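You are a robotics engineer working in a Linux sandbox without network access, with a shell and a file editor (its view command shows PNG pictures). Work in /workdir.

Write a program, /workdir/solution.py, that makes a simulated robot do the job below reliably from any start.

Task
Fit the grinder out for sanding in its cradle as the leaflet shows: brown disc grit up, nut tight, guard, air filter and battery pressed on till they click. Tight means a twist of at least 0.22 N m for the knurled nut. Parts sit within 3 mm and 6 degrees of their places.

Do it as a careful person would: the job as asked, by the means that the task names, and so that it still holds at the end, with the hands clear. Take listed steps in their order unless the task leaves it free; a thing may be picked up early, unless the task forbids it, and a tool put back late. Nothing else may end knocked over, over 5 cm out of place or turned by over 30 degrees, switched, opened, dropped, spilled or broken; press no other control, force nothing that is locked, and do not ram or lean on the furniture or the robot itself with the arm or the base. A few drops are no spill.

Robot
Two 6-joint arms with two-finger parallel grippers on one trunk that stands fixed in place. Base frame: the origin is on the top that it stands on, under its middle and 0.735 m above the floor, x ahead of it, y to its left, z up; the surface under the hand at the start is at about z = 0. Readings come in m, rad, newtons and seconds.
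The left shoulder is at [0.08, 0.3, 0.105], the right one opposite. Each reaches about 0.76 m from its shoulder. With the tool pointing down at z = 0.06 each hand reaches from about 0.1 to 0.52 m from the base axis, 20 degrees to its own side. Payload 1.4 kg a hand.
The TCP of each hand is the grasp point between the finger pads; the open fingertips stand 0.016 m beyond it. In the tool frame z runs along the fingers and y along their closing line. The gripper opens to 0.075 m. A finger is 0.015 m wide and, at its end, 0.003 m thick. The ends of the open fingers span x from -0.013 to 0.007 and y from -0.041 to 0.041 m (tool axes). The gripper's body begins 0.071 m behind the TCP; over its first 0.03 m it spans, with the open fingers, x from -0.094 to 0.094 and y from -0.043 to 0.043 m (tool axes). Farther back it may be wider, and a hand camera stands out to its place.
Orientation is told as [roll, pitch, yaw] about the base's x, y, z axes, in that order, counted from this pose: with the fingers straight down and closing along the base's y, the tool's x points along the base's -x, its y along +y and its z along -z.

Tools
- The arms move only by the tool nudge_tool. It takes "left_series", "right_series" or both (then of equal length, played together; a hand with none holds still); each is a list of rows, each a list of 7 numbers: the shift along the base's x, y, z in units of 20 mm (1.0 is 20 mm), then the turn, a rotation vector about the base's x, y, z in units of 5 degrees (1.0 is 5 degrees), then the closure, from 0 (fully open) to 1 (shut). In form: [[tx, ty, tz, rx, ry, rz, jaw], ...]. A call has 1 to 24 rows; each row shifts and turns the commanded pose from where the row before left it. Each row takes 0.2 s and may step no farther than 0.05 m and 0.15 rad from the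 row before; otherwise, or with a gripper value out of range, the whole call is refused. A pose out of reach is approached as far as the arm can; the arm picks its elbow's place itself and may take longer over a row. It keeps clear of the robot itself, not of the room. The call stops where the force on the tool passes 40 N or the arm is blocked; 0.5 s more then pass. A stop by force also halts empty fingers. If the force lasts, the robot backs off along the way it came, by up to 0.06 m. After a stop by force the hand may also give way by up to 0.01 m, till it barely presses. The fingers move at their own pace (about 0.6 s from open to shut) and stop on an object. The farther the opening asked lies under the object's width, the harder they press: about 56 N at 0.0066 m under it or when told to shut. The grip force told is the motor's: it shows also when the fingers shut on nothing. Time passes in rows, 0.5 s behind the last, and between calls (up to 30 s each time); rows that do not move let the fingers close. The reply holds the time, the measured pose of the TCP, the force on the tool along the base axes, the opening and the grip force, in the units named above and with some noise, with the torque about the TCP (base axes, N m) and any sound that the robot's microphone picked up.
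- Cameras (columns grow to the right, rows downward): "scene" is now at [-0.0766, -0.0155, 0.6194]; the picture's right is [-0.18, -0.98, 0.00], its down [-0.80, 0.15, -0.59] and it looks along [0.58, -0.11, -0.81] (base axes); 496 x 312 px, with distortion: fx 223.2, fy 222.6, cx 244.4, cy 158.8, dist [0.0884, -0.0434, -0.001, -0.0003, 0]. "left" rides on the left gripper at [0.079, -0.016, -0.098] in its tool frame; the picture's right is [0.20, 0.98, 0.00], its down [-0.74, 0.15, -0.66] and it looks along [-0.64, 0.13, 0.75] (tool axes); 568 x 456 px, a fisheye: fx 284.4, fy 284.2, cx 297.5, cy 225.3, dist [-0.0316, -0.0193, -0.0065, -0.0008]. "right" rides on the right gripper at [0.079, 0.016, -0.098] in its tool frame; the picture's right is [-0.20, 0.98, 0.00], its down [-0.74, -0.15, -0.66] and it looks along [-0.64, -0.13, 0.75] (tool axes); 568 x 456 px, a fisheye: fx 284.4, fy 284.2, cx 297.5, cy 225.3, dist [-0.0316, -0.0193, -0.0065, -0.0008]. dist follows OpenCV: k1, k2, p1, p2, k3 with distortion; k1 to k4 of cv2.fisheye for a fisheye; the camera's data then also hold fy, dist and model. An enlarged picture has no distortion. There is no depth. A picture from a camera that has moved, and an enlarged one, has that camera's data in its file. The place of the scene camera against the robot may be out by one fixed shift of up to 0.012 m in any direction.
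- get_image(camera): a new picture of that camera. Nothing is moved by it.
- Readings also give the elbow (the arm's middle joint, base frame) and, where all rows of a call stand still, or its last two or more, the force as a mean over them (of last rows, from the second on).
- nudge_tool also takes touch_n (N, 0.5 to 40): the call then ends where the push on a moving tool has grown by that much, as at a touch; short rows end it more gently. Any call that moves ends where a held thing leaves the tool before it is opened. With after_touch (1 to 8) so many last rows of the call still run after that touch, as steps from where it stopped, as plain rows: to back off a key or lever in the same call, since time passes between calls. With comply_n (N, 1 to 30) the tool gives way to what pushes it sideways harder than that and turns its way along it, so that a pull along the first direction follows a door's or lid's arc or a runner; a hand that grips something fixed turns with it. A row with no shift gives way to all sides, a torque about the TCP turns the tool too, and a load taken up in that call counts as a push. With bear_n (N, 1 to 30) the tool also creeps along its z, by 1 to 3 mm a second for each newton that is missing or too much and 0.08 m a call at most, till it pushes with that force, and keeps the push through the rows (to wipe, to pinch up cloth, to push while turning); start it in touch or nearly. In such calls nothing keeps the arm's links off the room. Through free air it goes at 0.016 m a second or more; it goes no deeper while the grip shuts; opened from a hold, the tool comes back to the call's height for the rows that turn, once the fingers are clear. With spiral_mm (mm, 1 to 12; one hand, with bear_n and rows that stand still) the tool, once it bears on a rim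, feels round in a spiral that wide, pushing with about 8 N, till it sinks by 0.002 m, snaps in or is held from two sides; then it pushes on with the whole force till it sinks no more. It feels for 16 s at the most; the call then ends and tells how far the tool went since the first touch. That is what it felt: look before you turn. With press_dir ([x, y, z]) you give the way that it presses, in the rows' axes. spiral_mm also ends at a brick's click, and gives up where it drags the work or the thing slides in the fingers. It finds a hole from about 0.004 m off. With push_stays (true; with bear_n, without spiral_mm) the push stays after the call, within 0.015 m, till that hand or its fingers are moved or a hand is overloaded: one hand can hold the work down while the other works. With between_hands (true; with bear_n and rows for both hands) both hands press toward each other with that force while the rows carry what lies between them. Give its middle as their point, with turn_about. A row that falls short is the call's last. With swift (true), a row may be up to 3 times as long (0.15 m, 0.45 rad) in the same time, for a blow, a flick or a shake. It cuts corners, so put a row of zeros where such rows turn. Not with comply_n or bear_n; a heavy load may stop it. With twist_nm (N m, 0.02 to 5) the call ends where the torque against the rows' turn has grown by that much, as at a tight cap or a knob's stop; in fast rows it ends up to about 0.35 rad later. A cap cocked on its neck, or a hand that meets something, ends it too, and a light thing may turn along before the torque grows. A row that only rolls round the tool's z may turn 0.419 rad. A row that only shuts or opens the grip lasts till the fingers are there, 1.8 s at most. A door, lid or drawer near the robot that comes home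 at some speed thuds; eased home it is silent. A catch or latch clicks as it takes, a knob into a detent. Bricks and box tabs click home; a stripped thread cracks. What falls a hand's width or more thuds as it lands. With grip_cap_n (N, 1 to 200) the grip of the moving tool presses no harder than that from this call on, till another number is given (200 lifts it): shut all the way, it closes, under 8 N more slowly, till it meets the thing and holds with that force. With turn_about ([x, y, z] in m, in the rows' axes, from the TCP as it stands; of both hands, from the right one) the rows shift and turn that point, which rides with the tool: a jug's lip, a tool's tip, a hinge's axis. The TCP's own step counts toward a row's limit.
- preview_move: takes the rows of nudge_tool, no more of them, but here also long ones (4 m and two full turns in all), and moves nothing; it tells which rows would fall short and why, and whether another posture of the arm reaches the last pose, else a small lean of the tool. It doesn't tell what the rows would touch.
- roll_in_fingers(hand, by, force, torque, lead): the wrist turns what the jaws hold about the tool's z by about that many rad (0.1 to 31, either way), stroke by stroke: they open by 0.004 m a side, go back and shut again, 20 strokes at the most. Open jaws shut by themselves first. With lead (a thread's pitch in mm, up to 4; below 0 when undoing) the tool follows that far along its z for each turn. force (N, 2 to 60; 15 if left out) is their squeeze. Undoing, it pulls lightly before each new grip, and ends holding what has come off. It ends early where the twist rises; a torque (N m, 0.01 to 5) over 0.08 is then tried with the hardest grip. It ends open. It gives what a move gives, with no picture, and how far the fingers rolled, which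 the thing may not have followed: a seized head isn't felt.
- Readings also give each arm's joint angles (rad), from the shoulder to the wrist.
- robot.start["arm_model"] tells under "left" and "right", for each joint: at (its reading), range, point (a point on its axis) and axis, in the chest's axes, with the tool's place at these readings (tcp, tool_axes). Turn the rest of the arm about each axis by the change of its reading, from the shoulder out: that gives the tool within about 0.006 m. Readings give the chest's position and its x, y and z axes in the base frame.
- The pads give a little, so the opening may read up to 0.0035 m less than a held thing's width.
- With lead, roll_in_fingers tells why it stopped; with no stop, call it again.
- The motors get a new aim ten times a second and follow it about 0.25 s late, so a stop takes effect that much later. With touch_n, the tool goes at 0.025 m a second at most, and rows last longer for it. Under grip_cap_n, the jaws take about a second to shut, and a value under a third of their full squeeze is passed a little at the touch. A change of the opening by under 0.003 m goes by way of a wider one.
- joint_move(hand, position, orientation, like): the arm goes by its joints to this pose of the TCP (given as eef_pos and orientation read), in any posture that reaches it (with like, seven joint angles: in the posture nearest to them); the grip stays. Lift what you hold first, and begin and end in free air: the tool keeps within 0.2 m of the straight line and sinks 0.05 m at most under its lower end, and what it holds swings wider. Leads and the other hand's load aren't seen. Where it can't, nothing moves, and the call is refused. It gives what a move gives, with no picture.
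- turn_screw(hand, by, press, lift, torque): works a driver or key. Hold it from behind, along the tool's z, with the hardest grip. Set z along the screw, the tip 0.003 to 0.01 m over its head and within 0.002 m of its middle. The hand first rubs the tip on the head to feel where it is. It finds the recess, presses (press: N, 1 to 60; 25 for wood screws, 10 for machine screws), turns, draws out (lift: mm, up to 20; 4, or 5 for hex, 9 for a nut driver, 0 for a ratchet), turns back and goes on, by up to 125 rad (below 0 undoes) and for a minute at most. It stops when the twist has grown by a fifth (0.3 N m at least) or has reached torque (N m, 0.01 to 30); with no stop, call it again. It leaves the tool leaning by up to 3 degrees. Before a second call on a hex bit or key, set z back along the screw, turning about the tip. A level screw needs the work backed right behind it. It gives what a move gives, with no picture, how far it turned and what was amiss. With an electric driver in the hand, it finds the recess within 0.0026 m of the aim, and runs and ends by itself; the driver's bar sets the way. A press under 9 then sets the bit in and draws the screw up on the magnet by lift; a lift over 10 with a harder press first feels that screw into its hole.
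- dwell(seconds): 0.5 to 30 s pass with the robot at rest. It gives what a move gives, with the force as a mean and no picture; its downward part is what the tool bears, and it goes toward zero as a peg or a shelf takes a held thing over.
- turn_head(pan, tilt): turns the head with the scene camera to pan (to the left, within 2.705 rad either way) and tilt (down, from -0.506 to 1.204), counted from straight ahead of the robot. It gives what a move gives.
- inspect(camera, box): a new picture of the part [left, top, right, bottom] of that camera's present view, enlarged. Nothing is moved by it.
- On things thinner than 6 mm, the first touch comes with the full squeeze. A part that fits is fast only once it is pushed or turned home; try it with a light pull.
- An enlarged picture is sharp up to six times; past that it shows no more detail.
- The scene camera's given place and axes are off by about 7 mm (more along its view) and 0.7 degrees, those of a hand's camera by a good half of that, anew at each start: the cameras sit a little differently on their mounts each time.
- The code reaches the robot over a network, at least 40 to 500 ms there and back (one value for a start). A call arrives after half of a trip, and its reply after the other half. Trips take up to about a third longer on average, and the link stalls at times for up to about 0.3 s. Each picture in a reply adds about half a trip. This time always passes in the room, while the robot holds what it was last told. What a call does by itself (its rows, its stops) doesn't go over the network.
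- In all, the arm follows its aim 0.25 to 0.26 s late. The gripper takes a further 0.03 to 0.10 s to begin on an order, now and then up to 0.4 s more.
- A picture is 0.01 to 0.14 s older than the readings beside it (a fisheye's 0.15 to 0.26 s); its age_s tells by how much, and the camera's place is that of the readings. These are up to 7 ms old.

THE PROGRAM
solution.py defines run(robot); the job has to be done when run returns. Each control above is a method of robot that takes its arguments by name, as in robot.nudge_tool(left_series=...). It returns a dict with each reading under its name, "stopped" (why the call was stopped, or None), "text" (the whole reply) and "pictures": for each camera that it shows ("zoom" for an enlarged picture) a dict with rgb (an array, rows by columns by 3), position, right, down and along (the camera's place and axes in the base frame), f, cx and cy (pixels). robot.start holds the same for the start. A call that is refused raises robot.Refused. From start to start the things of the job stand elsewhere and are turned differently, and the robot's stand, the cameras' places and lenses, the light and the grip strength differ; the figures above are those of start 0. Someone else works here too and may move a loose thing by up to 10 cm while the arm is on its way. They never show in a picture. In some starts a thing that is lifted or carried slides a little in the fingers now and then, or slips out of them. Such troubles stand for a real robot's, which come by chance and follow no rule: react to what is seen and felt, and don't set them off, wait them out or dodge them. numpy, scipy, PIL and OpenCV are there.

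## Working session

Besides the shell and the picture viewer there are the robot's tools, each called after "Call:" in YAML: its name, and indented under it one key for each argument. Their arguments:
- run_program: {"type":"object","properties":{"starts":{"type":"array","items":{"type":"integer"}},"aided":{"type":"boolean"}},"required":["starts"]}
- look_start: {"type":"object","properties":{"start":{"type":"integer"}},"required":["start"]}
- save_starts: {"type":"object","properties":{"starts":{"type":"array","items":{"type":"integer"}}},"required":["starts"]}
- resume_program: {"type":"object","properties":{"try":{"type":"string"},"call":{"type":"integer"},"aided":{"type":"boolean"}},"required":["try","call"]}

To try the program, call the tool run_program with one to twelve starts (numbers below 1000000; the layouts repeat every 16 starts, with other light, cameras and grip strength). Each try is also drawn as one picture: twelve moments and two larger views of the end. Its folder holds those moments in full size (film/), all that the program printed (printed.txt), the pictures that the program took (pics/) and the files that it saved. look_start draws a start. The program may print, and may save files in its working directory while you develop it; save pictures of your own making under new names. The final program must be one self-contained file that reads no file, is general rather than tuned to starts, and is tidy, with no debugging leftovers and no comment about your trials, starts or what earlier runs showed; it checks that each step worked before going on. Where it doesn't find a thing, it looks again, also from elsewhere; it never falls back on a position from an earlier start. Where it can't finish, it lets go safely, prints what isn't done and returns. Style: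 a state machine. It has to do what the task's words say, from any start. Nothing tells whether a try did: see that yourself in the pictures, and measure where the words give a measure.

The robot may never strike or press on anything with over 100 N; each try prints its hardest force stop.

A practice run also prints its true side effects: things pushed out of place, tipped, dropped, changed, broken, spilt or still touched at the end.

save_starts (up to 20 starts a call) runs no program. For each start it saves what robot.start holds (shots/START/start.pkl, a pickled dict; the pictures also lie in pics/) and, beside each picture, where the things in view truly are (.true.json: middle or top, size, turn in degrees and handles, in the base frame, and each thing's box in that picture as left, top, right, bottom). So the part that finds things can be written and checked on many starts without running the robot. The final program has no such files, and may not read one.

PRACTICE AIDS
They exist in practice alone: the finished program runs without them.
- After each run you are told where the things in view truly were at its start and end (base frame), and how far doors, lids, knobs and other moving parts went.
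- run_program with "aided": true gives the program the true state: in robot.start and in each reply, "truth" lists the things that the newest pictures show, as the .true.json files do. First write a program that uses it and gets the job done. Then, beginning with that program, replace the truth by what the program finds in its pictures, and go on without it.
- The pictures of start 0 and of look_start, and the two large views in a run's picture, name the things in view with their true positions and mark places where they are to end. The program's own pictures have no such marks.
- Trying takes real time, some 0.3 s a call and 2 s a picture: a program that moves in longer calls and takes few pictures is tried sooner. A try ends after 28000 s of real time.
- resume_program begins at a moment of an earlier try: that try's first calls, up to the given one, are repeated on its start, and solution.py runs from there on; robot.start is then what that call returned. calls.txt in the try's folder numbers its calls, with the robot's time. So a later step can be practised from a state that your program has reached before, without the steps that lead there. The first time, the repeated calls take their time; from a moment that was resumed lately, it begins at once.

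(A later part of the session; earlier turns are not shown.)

```bash
cd /workdir && cat src/80_parts.py src/70_eyes.py
```

```text
# ---------------------------------------------------------------------------------------------------------------------
# The parts: how they can be held, where they belong, and the choice among the holds
# ---------------------------------------------------------------------------------------------------------------------

SPINDLE_TOP = 0.164
HOVER = 0.055
TILTS = (-30, -15, 0, 10, 18, 25, 32, 39, 46)
GOOD_TAKE = 0.3
HOOK_DEPTH = 0.003
AMPLE_SPACE = 0.055
NUT_GRIP_HEIGHT = 0.1595
STROKE_STEP, STROKE_STEPS = 5, 36


@dataclass
class Grip:
    """The tool's pose in a thing's frame as the jaws begin to close (tool) and once it is lifted (held)."""
    tool: np.ndarray
    held: np.ndarray
    width: float
    opening: float
    cost: float


def side_grip(at, heading, tilt, width, opening, cost=0.0):
    """Upright fingers whose lowest corners flank the point at; mm and degrees."""
    t = tilt * DEG
    behind, above = 1.5 + 0.13 * tilt, 16 * np.cos(t) + 5.5 * abs(np.sin(t))
    tool = shift(*np.array(at) * MM) @ turn(2, heading * DEG) @ shift(-behind * MM, 0, above * MM) @ pointing(0, t)
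    return Grip(tool, tool, width * MM, opening * MM, cost + abs(tilt - 25) / 400)


def ring_grips(width):
    return [side_grip((0, 0, 0), 0, tilt, width, width + 16) for tilt in TILTS]


def hooks(top):
    """Shut fingers with a corner of their tips in a ring's hole."""
    grips = []
    for tilt, lean in product(range(-42, 55, 6), range(-20, 21, 10)):
        tool = shift(z=top * MM - HOOK_DEPTH) @ turn(2, 0.3 * lean * DEG) @ turn(0, lean * DEG) @ side_grip((0, 0, 0), 0, tilt, 0, 0).tool
        grips.append(Grip(tool, tool, 0, 0, 0.15 * (abs(tilt) < 18) + abs(lean) / 200))
    return grips


def guard_grips():
    return [side_grip(57 * circle(1, at, at)[0] + 32 * EZ, at + across, tilt, 2, 24)
            for at, across, tilt in product(range(-72, 73, 18), (-90, 90), TILTS[2:])]


def battery_grips():
    return ([side_grip((4, 0, 74), heading, tilt, 62.6, 75) for heading, tilt in product((0, 180), TILTS)]
            + [side_grip((5.5, 0, 83), heading, tilt, 44.1, 58, 0.1) for heading, tilt in product((-90, 90), TILTS)])


def rim_grips(height, thickness):
    """One finger over a disc's rim and one under it. Near the table the hand has to dip, and the disc dips with it."""
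    grips = []
    for dip, slant, roll in product((0, 16, 24, 32, 40, 48), range(-60, 61, 15), (-90, 90)):
        pinch = shift(-0.042, 0, height * MM) @ turn(2, slant * DEG)
        tool, held = (pinch @ pointing(0, (90 - angle) * DEG, roll * DEG) @ shift(z=-0.009) for angle in (dip, 0))
        grips.append(Grip(tool, held, thickness * MM, (thickness + 16 + dip * 0.4) * MM, dip / 80))
    return grips


@dataclass
class Part:
    """seat: its place on the grinder. entry, release: the heights there at which it first touches and is let go.
    By lead_in below its entry it can no longer sit on a rim.
    It is fitted with one of the grips; spare grips and hooks only serve to carry or drag it to a better place."""
    title: str
    seat: tuple
    entry: float
    release: float
    grips: list
    spare_grips: list = ()
    hooks: list = ()
    clicks: bool = False
    lean: float = 0.0
    play: float = 0.005
    lead_in: float = 0.0033

    def at(self, height):
        return shift(*self.seat[:2], height)

    @property
    def clear(self):
        """The height from which on it can move sideways."""
        return self.entry if self.seat[0] else SPINDLE_TOP


PARTS = {
    "guard": Part("guard", (0, 0, 0.1049), 0.1217, 0.105, guard_grips(), clicks=True),
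    "flange": Part("steel flange", (0, 0, 0.1258), SPINDLE_TOP, 0.128, ring_grips(38), hooks=hooks(7.6)),
    "pad": Part("backing pad", (0, 0, 0.1338), SPINDLE_TOP, 0.135, rim_grips(14, 7.5)),
    "disc": Part("brown disc", (0, 0, 0.1519), SPINDLE_TOP, 0.158, rim_grips(0.5, 1), lean=7 * DEG),
    "nut": Part("knurled nut", (0, 0, 0.153), SPINDLE_TOP, 0.161, ring_grips(40), hooks=hooks(14), play=0.002),
    "filter": Part("air filter", (0.152, 0, 0.0583), 0.0987, 0.059, [side_grip((0, 0, 25), 0, t, 56.8, 75) for t in TILTS],
                   [side_grip((0, 0, 34), 90, t, 41.8, 60, 0.1) for t in TILTS], clicks=True),
    "battery": Part("battery", (0.2404, 0, 0.028), 0.105, 0.029, battery_grips(), clicks=True, lead_in=0.011),
}


@dataclass
class Take:
    """A hand's way to a thing: the grip, with the thing's frame spun by one of its symmetries, and the way in."""
    side: str
    grip: Grip
    spin: np.ndarray
    way: np.ndarray
    score: float
    direct: bool
    ease: float = 0.0
    slide: np.ndarray = None

    def tool(self, T, back=0.0):
        return T @ self.spin @ shift(*-back * self.way) @ self.grip.tool

    def is_like(self, take):
        return take.side == self.side and norm(to_twist(inverse(take.tool(np.eye(4))) @ self.tool(np.eye(4)))[3:]) < 20 * DEG

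    def way_in(self, T):
        return [self.tool(T, back * HOVER) for back in (0, 0.25, 0.55, 1)]

    def way_on(self, T):
        return [] if self.slide is None else [self.slid(T, k) for k in range(1, len(self.slide))]

    def slid(self, T, k):
        """The tool at a step of a drag; each step is a twist about the hole."""
        hole = shift(*T[:2, 3], HOOK_DEPTH)
        return hole @ from_twist(self.slide[k]) @ inverse(hole) @ self.tool(T)


def spins_of(name):
    count = KINDS[name].symmetry or 24
    return turn(2, np.arange(count) * 2 * np.pi / count)


def raised(heights):
    return np.array([shift(z=height) for height in heights])


def freed(width):
    return min(width + 0.005, FULL_GAP)


def room_at(points, obstacles):
    return np.min([shape.distance(carry(inverse(T), points), 1.0) for shape, T in obstacles], 0)


class Chooser:
    def __init__(self, world, planner):
        self.world, self.planner, self.random = world, planner, np.random.default_rng(0)

    @staticmethod
    def stretch(side, T):
        """An arm that reaches far is a less exact one."""
        return max(0.0, norm(T[:2, 3] - base_of(side)[:2]) - 0.42)

    def put_ease(self, name, side, held, width, places, heights):
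        """For each of the places, how easily this hold lowers the part through the heights and lets go at the first."""
        poses = raised(heights) @ places[:, None] @ held
        tools = np.concatenate([poses[:, :1], poses, poses[:, :1] @ shift(z=-0.03)], 1)
        gaps = [freed(width), *[width] * len(heights), freed(width)]
        return self.planner.ease(side, tools, gaps, self.planner.obstacles((name,)))

    def seat_ease(self, name, side, held, width):
        """The same for each spin of the part on its seat."""
        part = PARTS[name]
        places = self.world.pose("grinder") @ part.at(0) @ spins_of(name) @ turn(1, part.lean)
        return self.put_ease(name, side, held, width, places, (part.release, (part.release + part.clear) / 2, part.clear + 0.008))

    def seating_grips(self, name):
        """The sides and grips with which the part can be fitted, and how easily."""
        holds = {grip.held.tobytes(): grip for grip in PARTS[name].grips}
        ease = {(side, key): self.seat_ease(name, side, grip.held, grip.width).max()
                for side in SIDES for key, grip in holds.items()}
        options = [(side, grip, ease[side, grip.held.tobytes()]) for side in SIDES for grip in PARTS[name].grips]
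        return [option for option in options if option[2] > 0.05]

    def take_ease(self, name, T, takes):
        """How easily one hand goes through each of these takes of the part at pose T."""
        obstacles = self.planner.obstacles((name,)) + [(KINDS[name].shape, T)] * bool(takes[0].grip.opening)
        tools = np.array([take.way_in(T) + take.way_on(T) for take in takes])
        return self.planner.ease(takes[0].side, tools, [[take.grip.opening] for take in takes], obstacles)

    def takes(self, name, T, options, direct):
        """The ways to take the part from pose T with these sides and grips, the best first."""
        takes = []
        for side in SIDES:
            some = [Take(side, grip, spin, way, score, direct) for hand, grip, score in options if hand == side
                    for spin in spins_of(name) for way in (grip.tool[:3, 2], -EZ)[:1 if KINDS[name].level else 2]]
            for take, ease in zip(some, self.take_ease(name, T, some) if some else ()):
                if ease > 0:
                    score = min(ease, take.score) + 0.1 * (ease + take.score) - take.grip.cost - self.stretch(side, T)
                    takes.append(replace(take, score=score, ease=ease))
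        return sorted(takes, key=lambda take: -take.score)

    def drags(self, name):
        """Ways to draw a ring along the table to where there is more room. They grow step by step, and the best go on."""
        T, obstacles, random = self.world.pose(name), self.planner.obstacles((name,)), self.random
        column = T[:3, 3] + np.outer((0.005, 0.04, 0.065, 0.09), EZ)
        least, drags = min(room_at(column, obstacles)[0], 0.023) - 0.002, []
        hooked = self.takes(name, T, [(side, hook, 1) for side in SIDES for hook in PARTS[name].hooks], False)
        front = [replace(take, slide=np.zeros((2, 6))) for take in hooked[:60]]
        while front and len(front[0].slide) < 22:
            grown, cells, odds = [], {}, np.exp([4 * take.score for take in front])
            for take in random.choice(front, 400, p=odds / odds.sum()):
                step = take.slide[-1] - take.slide[-2] + random.normal(0, (0.003, 0.003, 0, 0.02, 0.02, 0.025))
                step = np.r_[0.009 * unit(step[:3]), 0.8 * step[3:]]
                grown.append(replace(take, slide=np.vstack([take.slide, take.slide[-1] + step])))
            for side in SIDES:
                some = [take for take in grown if take.side == side]
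                if not some:
                    continue
                ends, tools = np.array([take.slide[-1] for take in some]), np.array([take.slid(T, -1) for take in some])
                rooms, eases = room_at(column + ends[:, None, :3], obstacles), self.planner.ease(side, tools[:, None], 0, obstacles)
                for take, end, room, ease in zip(some, ends, rooms, eases):
                    if ease > 0 and room[0] > least and norm(end[3:]) < 0.45:
                        take.score, take.ease = min(take.score, ease - take.grip.cost) - 0.02 * (1 - ease), min(take.ease, ease)
                        cells.setdefault((side, *(end[:2] // 0.015)), []).append((take.score + 0.3 * ease, take))
                        if room.min() > 0.8 * AMPLE_SPACE:
                            cost = max(0, 1 - room.min() / AMPLE_SPACE) + norm(end[:2]) + norm(end[3:]) / 5
                            drags.append(replace(take, score=take.score + 0.1 * (ease - 1) - cost))
            front = [take for cell in cells.values() for _, take in sorted(cell, key=lambda pair: -pair[0])[:3]]
        return sorted(drags, key=lambda take: -take.score)[:12]

    def best_takes(self, name, may_shift, tried):
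        """Ways that lead straight to the seat; where those are poor, ways to move the part to a better place first.
        What is like a way that was tried before ranks lower."""
        part, T = PARTS[name], self.world.pose(name)
        takes = self.takes(name, T, self.seating_grips(name), True)
        if not takes or (takes[0].score < GOOD_TAKE and may_shift):
            takes += self.takes(name, T, [(side, grip, 0.6) for side in SIDES for grip in (*part.grips, *part.spare_grips)], False)
        if part.hooks and (not takes or (max(take.score for take in takes) < GOOD_TAKE and may_shift)):
            takes += self.drags(name)
        takes = [replace(take, score=take.score + 0.1 * take.direct - 0.12 * sum(map(take.is_like, tried))) for take in takes]
        return sorted(takes, key=lambda take: -take.score)

    def stroke(self):
        """The side, the grip and the falling angles about the spindle that give the nut its longest easy turn."""
        angles, obstacles, options = -np.arange(0, 720, STROKE_STEP) * DEG, self.planner.obstacles(("nut",)), []
        places = self.world.pose("grinder") @ turn(2, angles[:len(angles) // 2, None]) @ raised((NUT_GRIP_HEIGHT, SPINDLE_TOP))
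        for side, grip in product(SIDES, PARTS["nut"].grips):
            easy = np.tile(self.planner.ease(side, places @ grip.tool, grip.opening, obstacles) > 0.2, 2)
            for run in np.split(np.arange(len(easy)), np.flatnonzero(~easy)):
                run = run[1:STROKE_STEPS]
                options.append((len(run) / STROKE_STEPS - 4 * grip.cost - 2 * self.stretch(side, places[0, 0]), side, grip, run))
        _, side, grip, run = max((option for option in options if len(option[3]) > 8), key=lambda option: option[0])
        return side, grip, angles[run]

    def resting_place(self, name, side, held, width):
        """A free place on the table to which this hold can bring the part, and from which it is easy to fit."""
        shape, obstacles = KINDS[name].shape, self.planner.obstacles((name,))
        spots = np.array(lattice(np.arange(0.14, 0.46, 0.04), np.arange(-0.4, 0.25, 0.04), [0.02]))
        room = room_at(spots, obstacles) - norm(shape.skin[:, :2], axis=1).max()
        appeal = np.minimum(room, 0.09) - 0.15 * norm(spots[:, :2] - (0.26, -0.12), axis=1)
        options, best = sorted(self.seating_grips(name), key=lambda option: option[1].cost - option[2])[:24], (-9, None)
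        spots, appeal = spots[room > 0.02], appeal[room > 0.02]
        for _ in range(min(5, len(spots))):
            spot = spots[appeal.argmax()]
            appeal -= 0.05 * (norm(spots - spot, axis=1) < 0.09)
            places = shift(*spot[:2]) @ turn(2, np.arange(0, 360, 20) * DEG)
            eases = self.put_ease(name, side, held, width, places, (0, 0.025, HOVER))
            for k in np.argsort(-eases)[:len(places) if KINDS[name].symmetry else 1]:
                if eases[k] > max(best[0], 0):
                    takes = self.takes(name, places[k], options, True)
                    best = max(best, (min(eases[k], takes[0].score if takes else -1), places[k]), key=lambda pair: pair[0])
            if best[0] > 0.7:
                break
        return best[1]


# ---------------------------------------------------------------------------------------------------------------------
# Looking
# ---------------------------------------------------------------------------------------------------------------------

CELL = 0.006
TABLE = np.stack(np.meshgrid(np.arange(0.0, 0.66, CELL), np.arange(-0.72, 0.66, CELL), [0.0], indexing="ij"), -1)[:, :, 0]
BENCH = (TABLE[..., 0] > 0.11) | (np.abs(np.abs(TABLE[..., 1]) - 0.3) > 0.11)
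WORK_AREA = BENCH & (np.abs(TABLE[..., 0] - 0.32) < 0.26) & (np.abs(TABLE[..., 1] + 0.05) < 0.6)
STAND_TOP = 0.06
LEAFLET_WIDTH = 0.44
FAIR_FIND, SURE_FIND = 0.83, 0.95
TILE = np.array([180, 113])


@dataclass
class Kind:
    shape: Shape
    level: float = 0.0
    symmetry: int = 1

    @property
    def yaws(self):
        return np.arange(0, 360 / self.symmetry, 10) * DEG if self.symmetry else np.zeros(1)


# In the order in which they are sought: what is found masks the places that it hides. Symmetry 0 means round.
KINDS = {
    "grinder": Kind(grinder_shape()),
    "pad": Kind(pad_shape(), STAND_TOP, 0),
    "blue disc": Kind(disc_shape("blue"), STAND_TOP, 0),
    "disc": Kind(disc_shape("brown"), STAND_TOP, 0),
    "battery": Kind(battery_shape()),
    "guard": Kind(guard_shape()),
    "filter": Kind(filter_shape(), symmetry=2),
    "nut": Kind(nut_shape(), symmetry=0),
    "flange": Kind(flange_shape(), symmetry=0),
}


class Eyes:
    def __init__(self, robot, world):
        self.robot, self.world = robot, world
        self.lens = {}
        self.unseen = WORK_AREA.copy()

    def mount_hand_camera(self, side, reply):
        """Takes the camera's given place on the hand and corrects it by a picture of the fingers."""
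        data = reply["pictures"][side]
        self.lens[side] = Picture(side, data)
        mount = inverse(tool_reading(reply, side)) @ camera_pose(data)
        self.world.put(side + " camera", mount, spread((2.5, 2.5, 6), 0.3), side)
        self.world.observe(self.lens[side], side)

    def mount_scene_camera(self):
        self.robot.turn_head(pan=0.0, tilt=0.95)
        data = self.robot.get_image(camera="scene")["pictures"]["scene"]
        self.lens["scene"] = Picture("scene", data)
        self.world.put("scene camera", camera_pose(data), spread((6, 6, 12), 0.6))

    def whole(self, camera):
        return Picture(camera, self.robot.get_image(camera=camera)["pictures"][camera])

    def enlarged(self, camera, box):
        return Picture(camera, self.robot.inspect(camera=camera, box=[int(v) for v in box])["pictures"]["zoom"])

    def close_up(self, camera, points):
        """A picture of these points of the room, enlarged where that can be done."""
        lens, X = self.lens[camera], carry(inverse(self.world.eye(camera)), points)
        u = lens.project(X[lens.shows(X)])
        if len(u) < 0.3 * len(X):
            return self.whole(camera)
        middle, half = (u.min(0) + u.max(0)) / 2, np.ptp(u, axis=0) / 2
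        if camera == "scene":
            half = max(*((half + 5) / lens.size), 1 / 12) * lens.size
            return self.enlarged(camera, np.r_[np.maximum(middle - half, 0), np.minimum(middle + half, lens.size)])
        half = max(half.max() + 14, 48)
        corners = np.clip(middle + half * np.array(lattice((-1, 1), (-1, 1))), 0, lens.size)
        if norm(corners - lens.centre, axis=1).max() > 0.97 * lens.focal[0]:
            return self.whole(camera)
        return self.enlarged(camera, np.r_[corners[0], corners[-1]])

    def points_of(self, name):
        return carry(self.world.pose(name), self.world.shapes[name].skin)

    def share_in_view(self, camera, points, but=()):
        view = self.world.eye(camera)
        X = carry(inverse(view), points)
        return np.mean(self.lens[camera].shows(X) & ~self.world.hider(view, but, camera)(X))

    def in_view(self, picture, points):
        view = self.world.eye(picture.camera)
        X = carry(inverse(view), points.reshape(-1, 3))
        shown = picture.shows(X)
        shown[shown] = ~self.world.hider(view, own=picture.camera)(X[shown])
        if picture.camera in SIDES:
            shown &= X[:, 1] < 0.25 * X[:, 2]
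        return X.reshape(points.shape), shown.reshape(points.shape[:-1])

    def scene_survey(self):
        """A sharp picture of those parts of the table that are unseen so far and now in the scene camera's view."""
        lens = self.lens["scene"]
        X, shown = self.in_view(lens, TABLE[self.unseen])
        if shown.sum() < 60:
            return None
        u = lens.project(X[shown])
        low, high = np.maximum(u.min(0) - (15, 35), 0), np.minimum(u.max(0) + 15, lens.size)
        counts = np.maximum(1, np.ceil((high - low - 8) / (TILE - 8))).astype(int)
        corners = [np.minimum(corner, lens.size - TILE)
                   for corner in product(*(np.linspace(a, b, n) for a, b, n in zip(low, high - TILE, counts)))]
        wanted = [corner for corner in corners if ((u > corner) & (u < corner + TILE + 15)).all(1).sum() > 10]
        return Picture.joined([self.enlarged("scene", np.r_[corner, corner + TILE]) for corner in wanted or corners])

    def as_if(self, side, joints):
        """These eyes in a world in which the arm has other joint angles."""
        twin = copy.copy(self)
        twin.world = self.world.copy()
        twin.world.joints[side] = joints - self.world.joint_error(side)
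        return twin

    def viewpoints(self, planner, points):
        """Sides and arm postures from which a hand's camera shows these points, the most telling first."""
        cells, views = points[::len(points) // 200 + 1], []
        for side, target in product(SIDES, cells[::len(cells) // 6 + 1]):
            tools = np.array([shift(*target) @ pointing(heading * DEG, tilt * DEG) @ shift(0.02, 0, -back)
                              for heading in range(0, 360, 30) for tilt, back in ((10, 0.15), (25, 0.18), (40, 0.21))])
            Q = joint_angles(side, tools)
            for q in Q[planner.clearance(side, Q, FULL_GAP, planner.obstacles()) > 0.02]:
                X, shown = self.as_if(side, q).in_view(self.lens[side], cells)
                views.append(((shown & self.sharp(self.lens[side], X)).mean(), side, q))
        return [(side, q) for share, side, q in sorted(views, key=lambda view: -view[0]) if share > 0]

    @staticmethod
    def sharp(picture, X):
        return norm(X, axis=-1) < 0.0016 * picture.focal[0]

    def search(self, picture, names):
        """Looks for these things all over the picture and adds those that it finds to the world."""
        X, shown = self.in_view(picture, TABLE[::3, ::3])
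        if not shown.any():
            return
        colours = picture.colour_layers(X[shown])
        if "leaflet" not in self.world.shapes and picture.camera == "scene":
            self.find_leaflet(picture, colours["white"])
        for name in names:
            self.find(picture, colours, name)
        X, shown = self.in_view(picture, TABLE + 0.006 * EZ)
        self.unseen &= cv2.erode((shown & self.sharp(picture, X)).astype(np.uint8), np.ones((3, 3))) == 0
        self.drop_taken_cells()

    def lose(self, name):
        """The thing is not where it was thought to be: its surroundings count as unseen again."""
        self.unseen = WORK_AREA & (norm((TABLE - self.world.pose(name)[:3, 3])[..., :2], axis=2) < 0.13)
        self.world.forget(name)

    def drop_taken_cells(self):
        """No part can have its middle right next to another thing's foot."""
        for name, shape in self.world.shapes.items():
            cells = carry(inverse(self.world.pose(name)), TABLE[self.unseen] + 0.005 * EZ)
            self.unseen[self.unseen] = shape.distance(cells, 0.02) > 0.012

    def find_leaflet(self, picture, white):
        """Its foot is the near edge of the large white patches at the back of the table."""
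        X, shown = self.in_view(picture, TABLE)
        mask = (picture.value_at(white, picture.project(X)) > 0.5) & shown & (TABLE[..., 0] > 0.4)
        _, labels, sizes, _ = cv2.connectedComponentsWithStats(mask.astype(np.uint8))
        mask &= sizes[labels, cv2.CC_STAT_AREA] > 80
        columns = np.flatnonzero(mask.any(0))
        if len(columns) < 30:
            return
        edge = TABLE[mask.argmax(0)[columns], columns]
        yaw = min(np.arange(-20, 21) * DEG, key=lambda a: np.median(
            np.abs((depth := edge @ turn(2, a)[:3, 0]) - np.percentile(depth, 30))))
        depth, across = (edge @ turn(2, yaw)[:3, :2]).T
        front = np.percentile(depth, 30)
        across = across[np.abs(depth - front) < 0.03]
        foot = turn(2, yaw) @ shift(front - CELL, (across.min() + across.max()) / 2)
        width = LEAFLET_WIDTH + abs(LEAFLET_WIDTH - np.ptp(across))
        self.world.add("leaflet", leaflet_shape(width / MM + 15), foot, spread(0.1, 0.1))

    def spots(self, picture, colours, kind):
        """The places at which the thing's colour patches, at its best yaw, stand out most."""
        shares = np.ones((len(kind.yaws), *TABLE.shape[:2]), np.float32)
        for colour, points in kind.shape.patches:
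            share, heights = np.zeros_like(shares), (points[:, 2] / 0.015).round()
            for points_there in (points[heights == height] for height in set(heights)):
                X, shown = self.in_view(picture, TABLE + (kind.level + points_there[:, 2].mean()) * EZ)
                layer = picture.value_at(colours[colour], picture.project(X)) * (shown & BENCH)
                layer = np.pad(cv2.GaussianBlur(layer, (0, 0), 0.7), 40)
                for k, yaw in enumerate(kind.yaws):
                    for i, j in 40 + (carry(turn(2, yaw), points_there)[:, :2] / CELL).round().astype(int):
                        share[k] += layer[i:i + len(TABLE), j:j + TABLE.shape[1]] / len(points)
            shares *= (share + 0.05) ** (1 / len(kind.shape.patches))
        share = shares.max(0)
        share -= cv2.GaussianBlur(share, (0, 0), 1.2 * min(kind.shape.reach, 0.06) / CELL)
        peaks = np.argwhere((share == cv2.dilate(share, np.ones((7, 7)))) & (share > 0.1))
        return [TABLE[i, j] for i, j in sorted(peaks, key=lambda peak: -share[tuple(peak)])[:4 if kind.symmetry else 15]]

    @staticmethod
    def colour_shares(picture, colours, shape, T, hidden, steps):
        """For each colour patch of a shape at pose T in the camera's frame and each shift, the share that shows."""
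        shares = []
        for colour, patch in shape.patches:
            patch = patch[~hidden(carry(T, patch))]
            X = carry(T, patch + steps[:, None])
            shares.append(picture.value_at(colours[colour], picture.project(X)).sum(1) / max(1, len(patch)))
        return np.array(shares)

    def lays(self, picture, colours, kind, spot):
        """The few poses near a spot that best explain colours and edges."""
        view = self.world.eye(picture.camera)
        hidden = self.world.hider(view, own=picture.camera)
        steps = np.array(lattice(*[np.linspace(-0.014, 0.014, 15)] * 2, [0.0]))
        scores, poses = np.zeros(len(kind.yaws)), [None] * len(kind.yaws)
        for k, yaw in enumerate(kind.yaws):
            T = shift(*spot[:2], kind.level) @ turn(2, yaw)
            u, normals, rates = picture.edges_of(kind.shape, inverse(view) @ T, hidden, most=120)
            if len(u) < 25:
                continue
            blur = 2.5 if 0.002 * norm(rates[:, :, :2], axis=1).mean() < 5 else 4.0
            edges = picture.edge_match(u + np.einsum("nai,ki->kna", rates[:, :, :3], steps), normals, blur)
            shares = self.colour_shares(picture, colours, kind.shape, inverse(view) @ T, hidden, steps)
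            score = np.where(shares[0] > 0.3, edges + 0.3 * shares[0] + 0.15 * shares[1:].sum(0), 0)
            scores[k], poses[k] = score.max(), T @ shift(*steps[score.argmax()])
        peaks = (scores >= np.max([np.roll(scores, k) for k in (-2, -1, 1, 2)], 0)) & (scores > 0.75 * scores.max())
        return [poses[k] for k in np.argsort(-scores) if peaks[k]][:3]

    def rate(self, picture, colours, name, T):
        """How well the thing fits the picture from this pose on; zero if it does not."""
        world, shape = self.world.copy(), KINDS[name].shape
        world.put_seen(picture.camera, name, shape, T)
        fit = world.observe(picture, name)
        T = world.relative(name, picture.camera + " camera")[0]
        whole = picture.edges_of(shape, T, lambda X: np.zeros(len(X), bool))[0]
        hidden = world.hider(world.eye(picture.camera), (name,), picture.camera)
        shares = self.colour_shares(picture, colours, shape, T, hidden, np.zeros((1, 3)))[:, 0]
        if fit.quality < GOOD_FIT or fit.count < max(30, 0.45 * len(whole)) or shares[0] < 0.3:
            return 0.0
        return fit.quality + 0.3 * shares.mean()

    def find(self, picture, colours, name):
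        world, kind, best = self.world, KINDS[name], (0.0, None)
        world.forget(name)
        for spot in self.spots(picture, colours, kind):
            if best[0] < SURE_FIND:
                rated = [(self.rate(picture, colours, name, T), T) for T in self.lays(picture, colours, kind, spot)]
                best = max([best, *rated], key=lambda pair: pair[0])
        if best[0] < FAIR_FIND:
            return
        world.put_seen(picture.camera, name, kind.shape, best[1])
        world.observe(picture, name)
        if name == "grinder":
            world.loosen(name, spread((0, 0, 0.2), (0.7, 0.2, 0)))
            world.add("cradle", cradle_shape(), np.eye(4), spread((6, 1.5, 0.3), (0.5, 0.3, 0.6)), name)
            world.observe(picture, "cradle")
            world.attach("cradle", None)
        elif kind.level:
            world.add(name + " stand", stand_shape(), shift(z=-kind.level), spread((1, 1, 0.1), 0.1), name)
            world.attach(name + " stand", None)
```

```bash
cd /workdir && cat src/00_geometry.py src/10_kinematics.py src/40_world.py
```

```text
"""Fits a cordless grinder out for sanding: guard, flange, pad, disc, nut, air filter, battery.

Edge models of the parts are laid on the camera pictures; a Kalman filter turns these fits into the poses of
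the parts and the errors of arms and cameras. A state machine (class Job) fetches and fits one part after another.
"""
import copy
from contextlib import suppress
from dataclasses import dataclass, replace
from functools import lru_cache
from itertools import product

import cv2
import numpy as np
from scipy.spatial import ConvexHull
from scipy.spatial.transform import Rotation

# ---------------------------------------------------------------------------------------------------------------------
# Geometry. A pose is a 4 x 4 matrix, a twist a shift followed by a rotation vector.
# ---------------------------------------------------------------------------------------------------------------------

MM = 0.001
DEG = np.pi / 180
EX, EY, EZ = np.eye(3)
norm = np.linalg.norm


def unit(v):
    v = np.asarray(v, float)
    return v / (norm(v, axis=-1, keepdims=True) + 1e-12)


def wrap(angle):
    return (angle + np.pi) % (2 * np.pi) - np.pi


def shift(x=0.0, y=0.0, z=0.0):
    T = np.eye(4)
    T[:3, 3] = x, y, z
    return T


def turn(axis, angle):
    """The turn about the x, y or z axis (0, 1, 2); an array of angles gives an array of poses."""
    i, j = (axis + 1) % 3, (axis + 2) % 3
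    T = np.zeros(np.shape(angle) + (4, 4))
    T[..., 3, 3] = T[..., axis, axis] = 1
    T[..., i, i] = T[..., j, j] = np.cos(angle)
    T[..., j, i] = np.sin(angle)
    T[..., i, j] = -np.sin(angle)
    return T


def pose(position, rotation):
    T = shift(*position)
    T[:3, :3] = rotation
    return T


def inverse(T):
    return pose(-T[:3, :3].T @ T[:3, 3], T[:3, :3].T)


def carry(T, X):
    """The points X as moved by the pose, or by each of the poses, T."""
    return X @ np.swapaxes(T[..., :3, :3], -1, -2) + T[..., None, :3, 3]


def from_twist(x):
    return pose(x[:3], Rotation.from_rotvec(x[3:]).as_matrix())


def to_twist(T):
    return np.r_[T[:3, 3], Rotation.from_matrix(T[:3, :3]).as_rotvec()]


def adjoint(T):
    R = T[:3, :3]
    return np.block([[R, np.cross(T[:3, 3], R.T).T], [np.zeros((3, 3)), R]])


def between(A, B, share):
    """The pose that lies this share of the straight way from A to B."""
    return A @ from_twist(share * to_twist(inverse(A) @ B))


def yaw_of(T):
    return np.arctan2(T[1, 0], T[0, 0])


def lean_of(T):
    return np.arccos(np.clip(T[2, 2], -1, 1))


def circle(count, first=0.0, last=360.0):
    """Level unit vectors, evenly spread between two angles in degrees."""
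    a = (first + (np.arange(count) + 0.5) / count * (last - first)) * DEG
    return np.stack([np.cos(a), np.sin(a), 0 * a], 1)


# ---------------------------------------------------------------------------------------------------------------------
# The arms' kinematics
# ---------------------------------------------------------------------------------------------------------------------

SIDES = {"left": 1.0, "right": -1.0}
JOINT_LOW = np.array([-2.58309, -1.53589, 0.03491, -1.53589, 0.03491, -2.05949])
JOINT_HIGH = np.array([3.01942, 2.05949, 3.05433, 1.53589, 3.10669, 2.05949])
SHOULDER, UPPER_ARM, FOREARM, WRIST = 0.02, 0.264, (0.245, 0.06), 0.074
ROLL_TO_TOOL = shift(0.1663, 0, -0.044) @ turn(1, np.pi / 2)
FINGERS_DOWN = np.diag([-1.0, 1.0, -1.0, 1.0])
FULL_GAP = 0.075


def base_of(side):
    return np.array([0.06, 0.3 * SIDES[side], 0.105])


def link_frames(side, q):
    """The frames of the six links and of the tool, for one set of joint angles or an array of sets."""
    s, q = SIDES[side], np.moveaxis(np.asarray(q), -1, 0)
    steps = (shift(*base_of(side)) @ turn(2, -s * q[0]), shift(x=SHOULDER) @ turn(1, q[1]),
             shift(z=UPPER_ARM) @ turn(1, q[2] - np.pi / 2), shift(x=FOREARM[0], z=FOREARM[1]) @ turn(1, q[3]),
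             shift(x=WRIST) @ turn(2, s * (q[4] - np.pi / 2)), turn(0, -s * q[5]), ROLL_TO_TOOL)
    frames = [steps[0]]
    for step in steps[1:]:
        frames.append(frames[-1] @ step)
    return frames


def tool_pose(side, q):
    return link_frames(side, q)[-1]


def joint_twists(side, q):
    """Each joint's twist about the base frame's origin, as columns."""
    s = SIDES[side]
    columns = []
    for frame, axis in zip(link_frames(side, q), (-s * EZ, EY, EY, EY, s * EZ, -s * EX)):
        axis = frame[:3, :3] @ axis
        columns.append(np.r_[np.cross(frame[:3, 3], axis), axis])
    return np.array(columns).T


def joint_angles(side, T):
    """The joint angles for one tool pose or an array of them, elbow up; NaN where it is out of reach."""
    s, F = SIDES[side], T @ inverse(ROLL_TO_TOOL)
    w = F[..., :3, 3] - base_of(side)
    swing = np.arctan2(w[..., 1], w[..., 0])
    G = turn(2, -swing) @ F
    bend = np.arcsin(np.clip(G[..., 1, 0], -1, 1))
    pitch = wrap(np.arctan2(-G[..., 2, 0], G[..., 0, 0]) - np.pi / 2) + np.pi / 2
    H = turn(2, -bend) @ turn(1, -pitch) @ G
    out = np.hypot(w[..., 0], w[..., 1]) - SHOULDER - WRIST * np.cos(pitch)
    up = w[..., 2] + WRIST * np.sin(pitch)
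    forearm = np.hypot(*FOREARM)
    cosine = (out ** 2 + up ** 2 - UPPER_ARM ** 2 - forearm ** 2) / (2 * UPPER_ARM * forearm)
    elbow = np.arccos(np.where(np.abs(cosine) <= 1, cosine, np.nan))
    q2 = np.arctan2(out, up) - np.arctan2(forearm * np.sin(elbow), UPPER_ARM + forearm * np.cos(elbow))
    q3 = elbow + np.arctan2(FOREARM[1], FOREARM[0])
    return np.stack([-s * swing, q2, q3, pitch + np.pi / 2 - q2 - q3, s * bend + np.pi / 2,
                     -s * np.arctan2(H[..., 2, 1], H[..., 1, 1])], -1)


def joint_room(q):
    """How far the joints are from their limits and the arm from being stretched or folded; below zero if out of reach."""
    room = np.minimum(q - JOINT_LOW, JOINT_HIGH - q).min(-1)
    return np.nan_to_num(np.min([room, (q[..., 2] - 0.4) / 2, 3.02 - q[..., 2] - q[..., 3] / 2], 0), nan=-1.0)


def pointing(heading, tilt, roll=0.0):
    """The tool's turn with its fingers tilted from straight down toward a heading."""
    return turn(2, heading) @ turn(1, -tilt) @ FINGERS_DOWN @ turn(2, roll)


def tool_reading(reply, side):
    turned = Rotation.from_euler("xyz", reply[side + "_orientation"]).as_matrix()
    return pose(reply[side + "_eef_pos"], turned) @ FINGERS_DOWN


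# ---------------------------------------------------------------------------------------------------------------------
# What is known about the room: a Kalman filter over the things' poses and the errors of the arms and cameras
# ---------------------------------------------------------------------------------------------------------------------

JOINT_OFFSET = np.array([19, 10, 10, 36, 26, 50]) * 1e-3
JOINT_SLACK = np.array([3.0, 2.0, 2.0, 3.5, 3.5, 3.5]) * 1e-3
FAIR_FIT, GOOD_FIT, SURE_FIT = 0.42, 0.55, 0.74


def spread(shifts, turns):
    """The covariance of a twist, from its deviations in mm and in degrees."""
    return np.diag(np.r_[np.broadcast_to(shifts, 3) * MM, np.broadcast_to(turns, 3) * DEG] ** 2)


class World:
    """Each unknown is a pose against its parent, or a set of six joint errors. The hands are frames too."""

    def __init__(self):
        self.value, self.parent, self.slot, self.shapes = {}, {}, {}, {}
        self.covariance = np.zeros((0, 0))
        self.joints, self.gap = {}, {}
        for side in SIDES:
            self.put(side + " offset", np.zeros(6), np.diag(JOINT_OFFSET ** 2))
            self.put(side + " slack", np.zeros(6), np.diag(JOINT_SLACK ** 2))

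    def copy(self):
        twin = copy.copy(self)
        twin.__dict__ = {name: value.copy() for name, value in vars(self).items()}
        return twin

    def put(self, name, value, covariance, parent=None):
        if name not in self.slot:
            self.slot[name] = slice(len(self.covariance), len(self.covariance) + 6)
            self.covariance = np.pad(self.covariance, (0, 6))
        k = self.slot[name]
        self.value[name], self.parent[name] = value, parent
        self.covariance[k, :] = self.covariance[:, k] = 0
        self.covariance[k, k] = covariance

    def add(self, name, shape, T, covariance, parent=None):
        self.put(name, T, covariance, parent)
        self.shapes[name] = shape

    def put_seen(self, camera, name, shape, T):
        """Adds a thing that lies at rest where the camera shows it; its place shares the camera's error."""
        self.add(name, shape, inverse(self.eye(camera)) @ T, spread((8, 8, 20), 5), camera + " camera")
        self.attach(name, None)
        self.rest(name, T)

    def rest(self, name, T):
        """Takes in that the thing has the height and the lean of pose T."""
        now, H = self.relative(name, None)
        H = np.kron(np.eye(2), now[:3, :3]) @ H
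        flat = np.diag(np.r_[0, 0, 1 / (0.2 * MM), 1 / (0.15 * DEG), 1 / (0.15 * DEG), 0] ** 2)
        lean = np.cross(now[:3, :3] @ T[2, :3], EZ)
        self.update(H, flat, flat @ np.r_[T[:3, 3] - now[:3, 3], lean])

    def forget(self, name):
        self.shapes.pop(name, None)

    def loosen(self, name, covariance):
        self.covariance[self.slot[name], self.slot[name]] += covariance

    def read_arm(self, side, joints, gap):
        """Takes new readings; the slack in the joints is drawn anew the farther they have gone."""
        moved = np.abs(joints - self.joints.get(side, joints))
        keep, k = np.exp(-moved.sum() / 1.5 - np.minimum(moved, 0.01) * 20), self.slot[side + " slack"]
        self.value[side + " slack"] = self.value[side + " slack"] * keep
        self.covariance[k, :] *= keep[:, None]
        self.covariance[:, k] *= keep
        self.covariance[k, k] += np.diag((1 - keep ** 2) * JOINT_SLACK ** 2)
        self.joints[side], self.gap[side] = joints, gap

    def joint_error(self, side):
        return self.value[side + " offset"] + self.value[side + " slack"]

    def true_joints(self, side):
        return self.joints[side] + self.joint_error(side)

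    def frame(self, name):
        """A frame's pose, and the rates of its twist about the base frame's origin by all unknowns."""
        J = np.zeros((6, len(self.covariance)))
        if name is None:
            return np.eye(4), J
        if name in SIDES:
            q = self.true_joints(name)
            J[:, self.slot[name + " offset"]] = J[:, self.slot[name + " slack"]] = joint_twists(name, q)
            return tool_pose(name, q), J
        T, J = self.frame(self.parent[name])
        T = T @ self.value[name]
        J[:, self.slot[name]] = adjoint(T)
        return T, J

    def pose(self, name):
        return self.frame(name)[0]

    def relative(self, name, base):
        """The pose of one frame in another, and the rates of its own twist."""
        (T, J), (B, K) = self.frame(name), self.frame(base)
        return inverse(B) @ T, adjoint(inverse(T)) @ (J - K)

    def attach(self, name, parent):
        """From now on the thing moves with this parent."""
        T, H = self.relative(name, parent)
        change = np.eye(len(self.covariance))
        change[self.slot[name]] = H
        self.value[name], self.parent[name], self.covariance = T, parent, change @ self.covariance @ change.T

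    def update(self, H, information, pull):
        gain = self.covariance @ H.T @ np.linalg.inv(np.eye(6) + information @ H @ self.covariance @ H.T)
        step = gain @ pull
        self.covariance -= gain @ information @ H @ self.covariance
        self.covariance = (self.covariance + self.covariance.T) / 2
        for name, k in self.slot.items():
            value = self.value[name]
            self.value[name] = value + step[k] if value.ndim == 1 else value @ from_twist(step[k])

    def shape(self, name):
        return hand_shape(round(self.gap[name] / MM * 5) / 5) if name in SIDES else self.shapes[name]

    def hider(self, view, but=(), own=None):
        """A test for points in the frame of a camera at pose view: which are hidden by the things or the robot."""
        frames = [(self.shape(name), inverse(self.pose(name)) @ view)
                  for name in (*SIDES, *self.shapes) if name not in but]
        balls = [arm_balls(side, self.true_joints(side)) for side in SIDES if side != own]
        for side in SIDES.keys() - {own}:
            camera = hand_balls(side, 0)[-8:]
            balls.append(np.c_[carry(self.pose(side), camera[:, :3]), camera[:, 3]])
        balls = np.vstack(balls)
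        centres, radii = carry(inverse(view), balls[:, :3]), balls[:, 3]

        def hidden(X):
            along = unit(X) @ centres.T
            crossed = ((centres ** 2).sum(1) - along ** 2 < radii ** 2) & (along > 0) & (along < norm(X, axis=1)[:, None])
            result = crossed.any(1)
            for shape, T in frames:
                result[~result] = shape.hides(T[:3, 3], carry(T, X[~result]))
            return result

        return hidden

    def eye(self, camera):
        return self.pose(camera + " camera")

    def fit(self, picture, name):
        T, H = self.relative(name, picture.camera + " camera")
        hidden = self.hider(self.eye(picture.camera), (name,), picture.camera)
        return fit_edges(picture, self.shape(name), T, H @ self.covariance @ H.T + spread(0.05, 0.02), hidden), H

    def take_bearings(self, picture, names, seed):
        """Where a camera's pose is vague, several things together tell it more surely than one."""
        camera, edges = picture.camera + " camera", []
        for name in names:
            T, hidden = self.relative(name, camera)[0], self.hider(self.pose(camera), (name,), picture.camera)
            u, normals, rates = picture.edges_of(self.shapes[name], T, hidden)
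            edges.append((u, normals, -rates @ adjoint(inverse(T))))
        u, normals, rates = map(np.concatenate, zip(*edges))
        H = self.relative(camera, names[0])[1]
        if len(u) > 60:
            J = np.einsum("na,nai->ni", normals, rates)
            information = 0.4 * J.T @ J / len(u)
            self.update(H, information, information @ rough_fit(picture, u, normals, rates, H @ self.covariance @ H.T, seed))

    def observe(self, picture, name, needed=FAIR_FIT):
        """Fits one thing, or a hand's fingers, to the picture and learns from that if the fit is good enough."""
        fit, H = self.fit(picture, name)
        if fit.quality >= needed:
            self.update(H, fit.information, fit.pull)
        return fit

    def track(self, picture, name, upsets, needed=FAIR_FIT):
        """Like observe, for a thing that may have been shifted; upsets are covariances, from the least on."""
        fits = []
        for upset in upsets:
            twin = self.copy()
            twin.loosen(name, upset)
            fits.append(twin.fit(picture, name))
            if fits[0][0].quality > SURE_FIT:
                break
        best = max(fit.quality for fit, _ in fits)
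        (fit, H), upset = next(pair for pair in zip(fits, upsets) if pair[0][0].quality >= best - 0.04)
        if fit.quality >= needed:
            self.loosen(name, upset)
            self.update(H, fit.information, fit.pull)
        return fit
```

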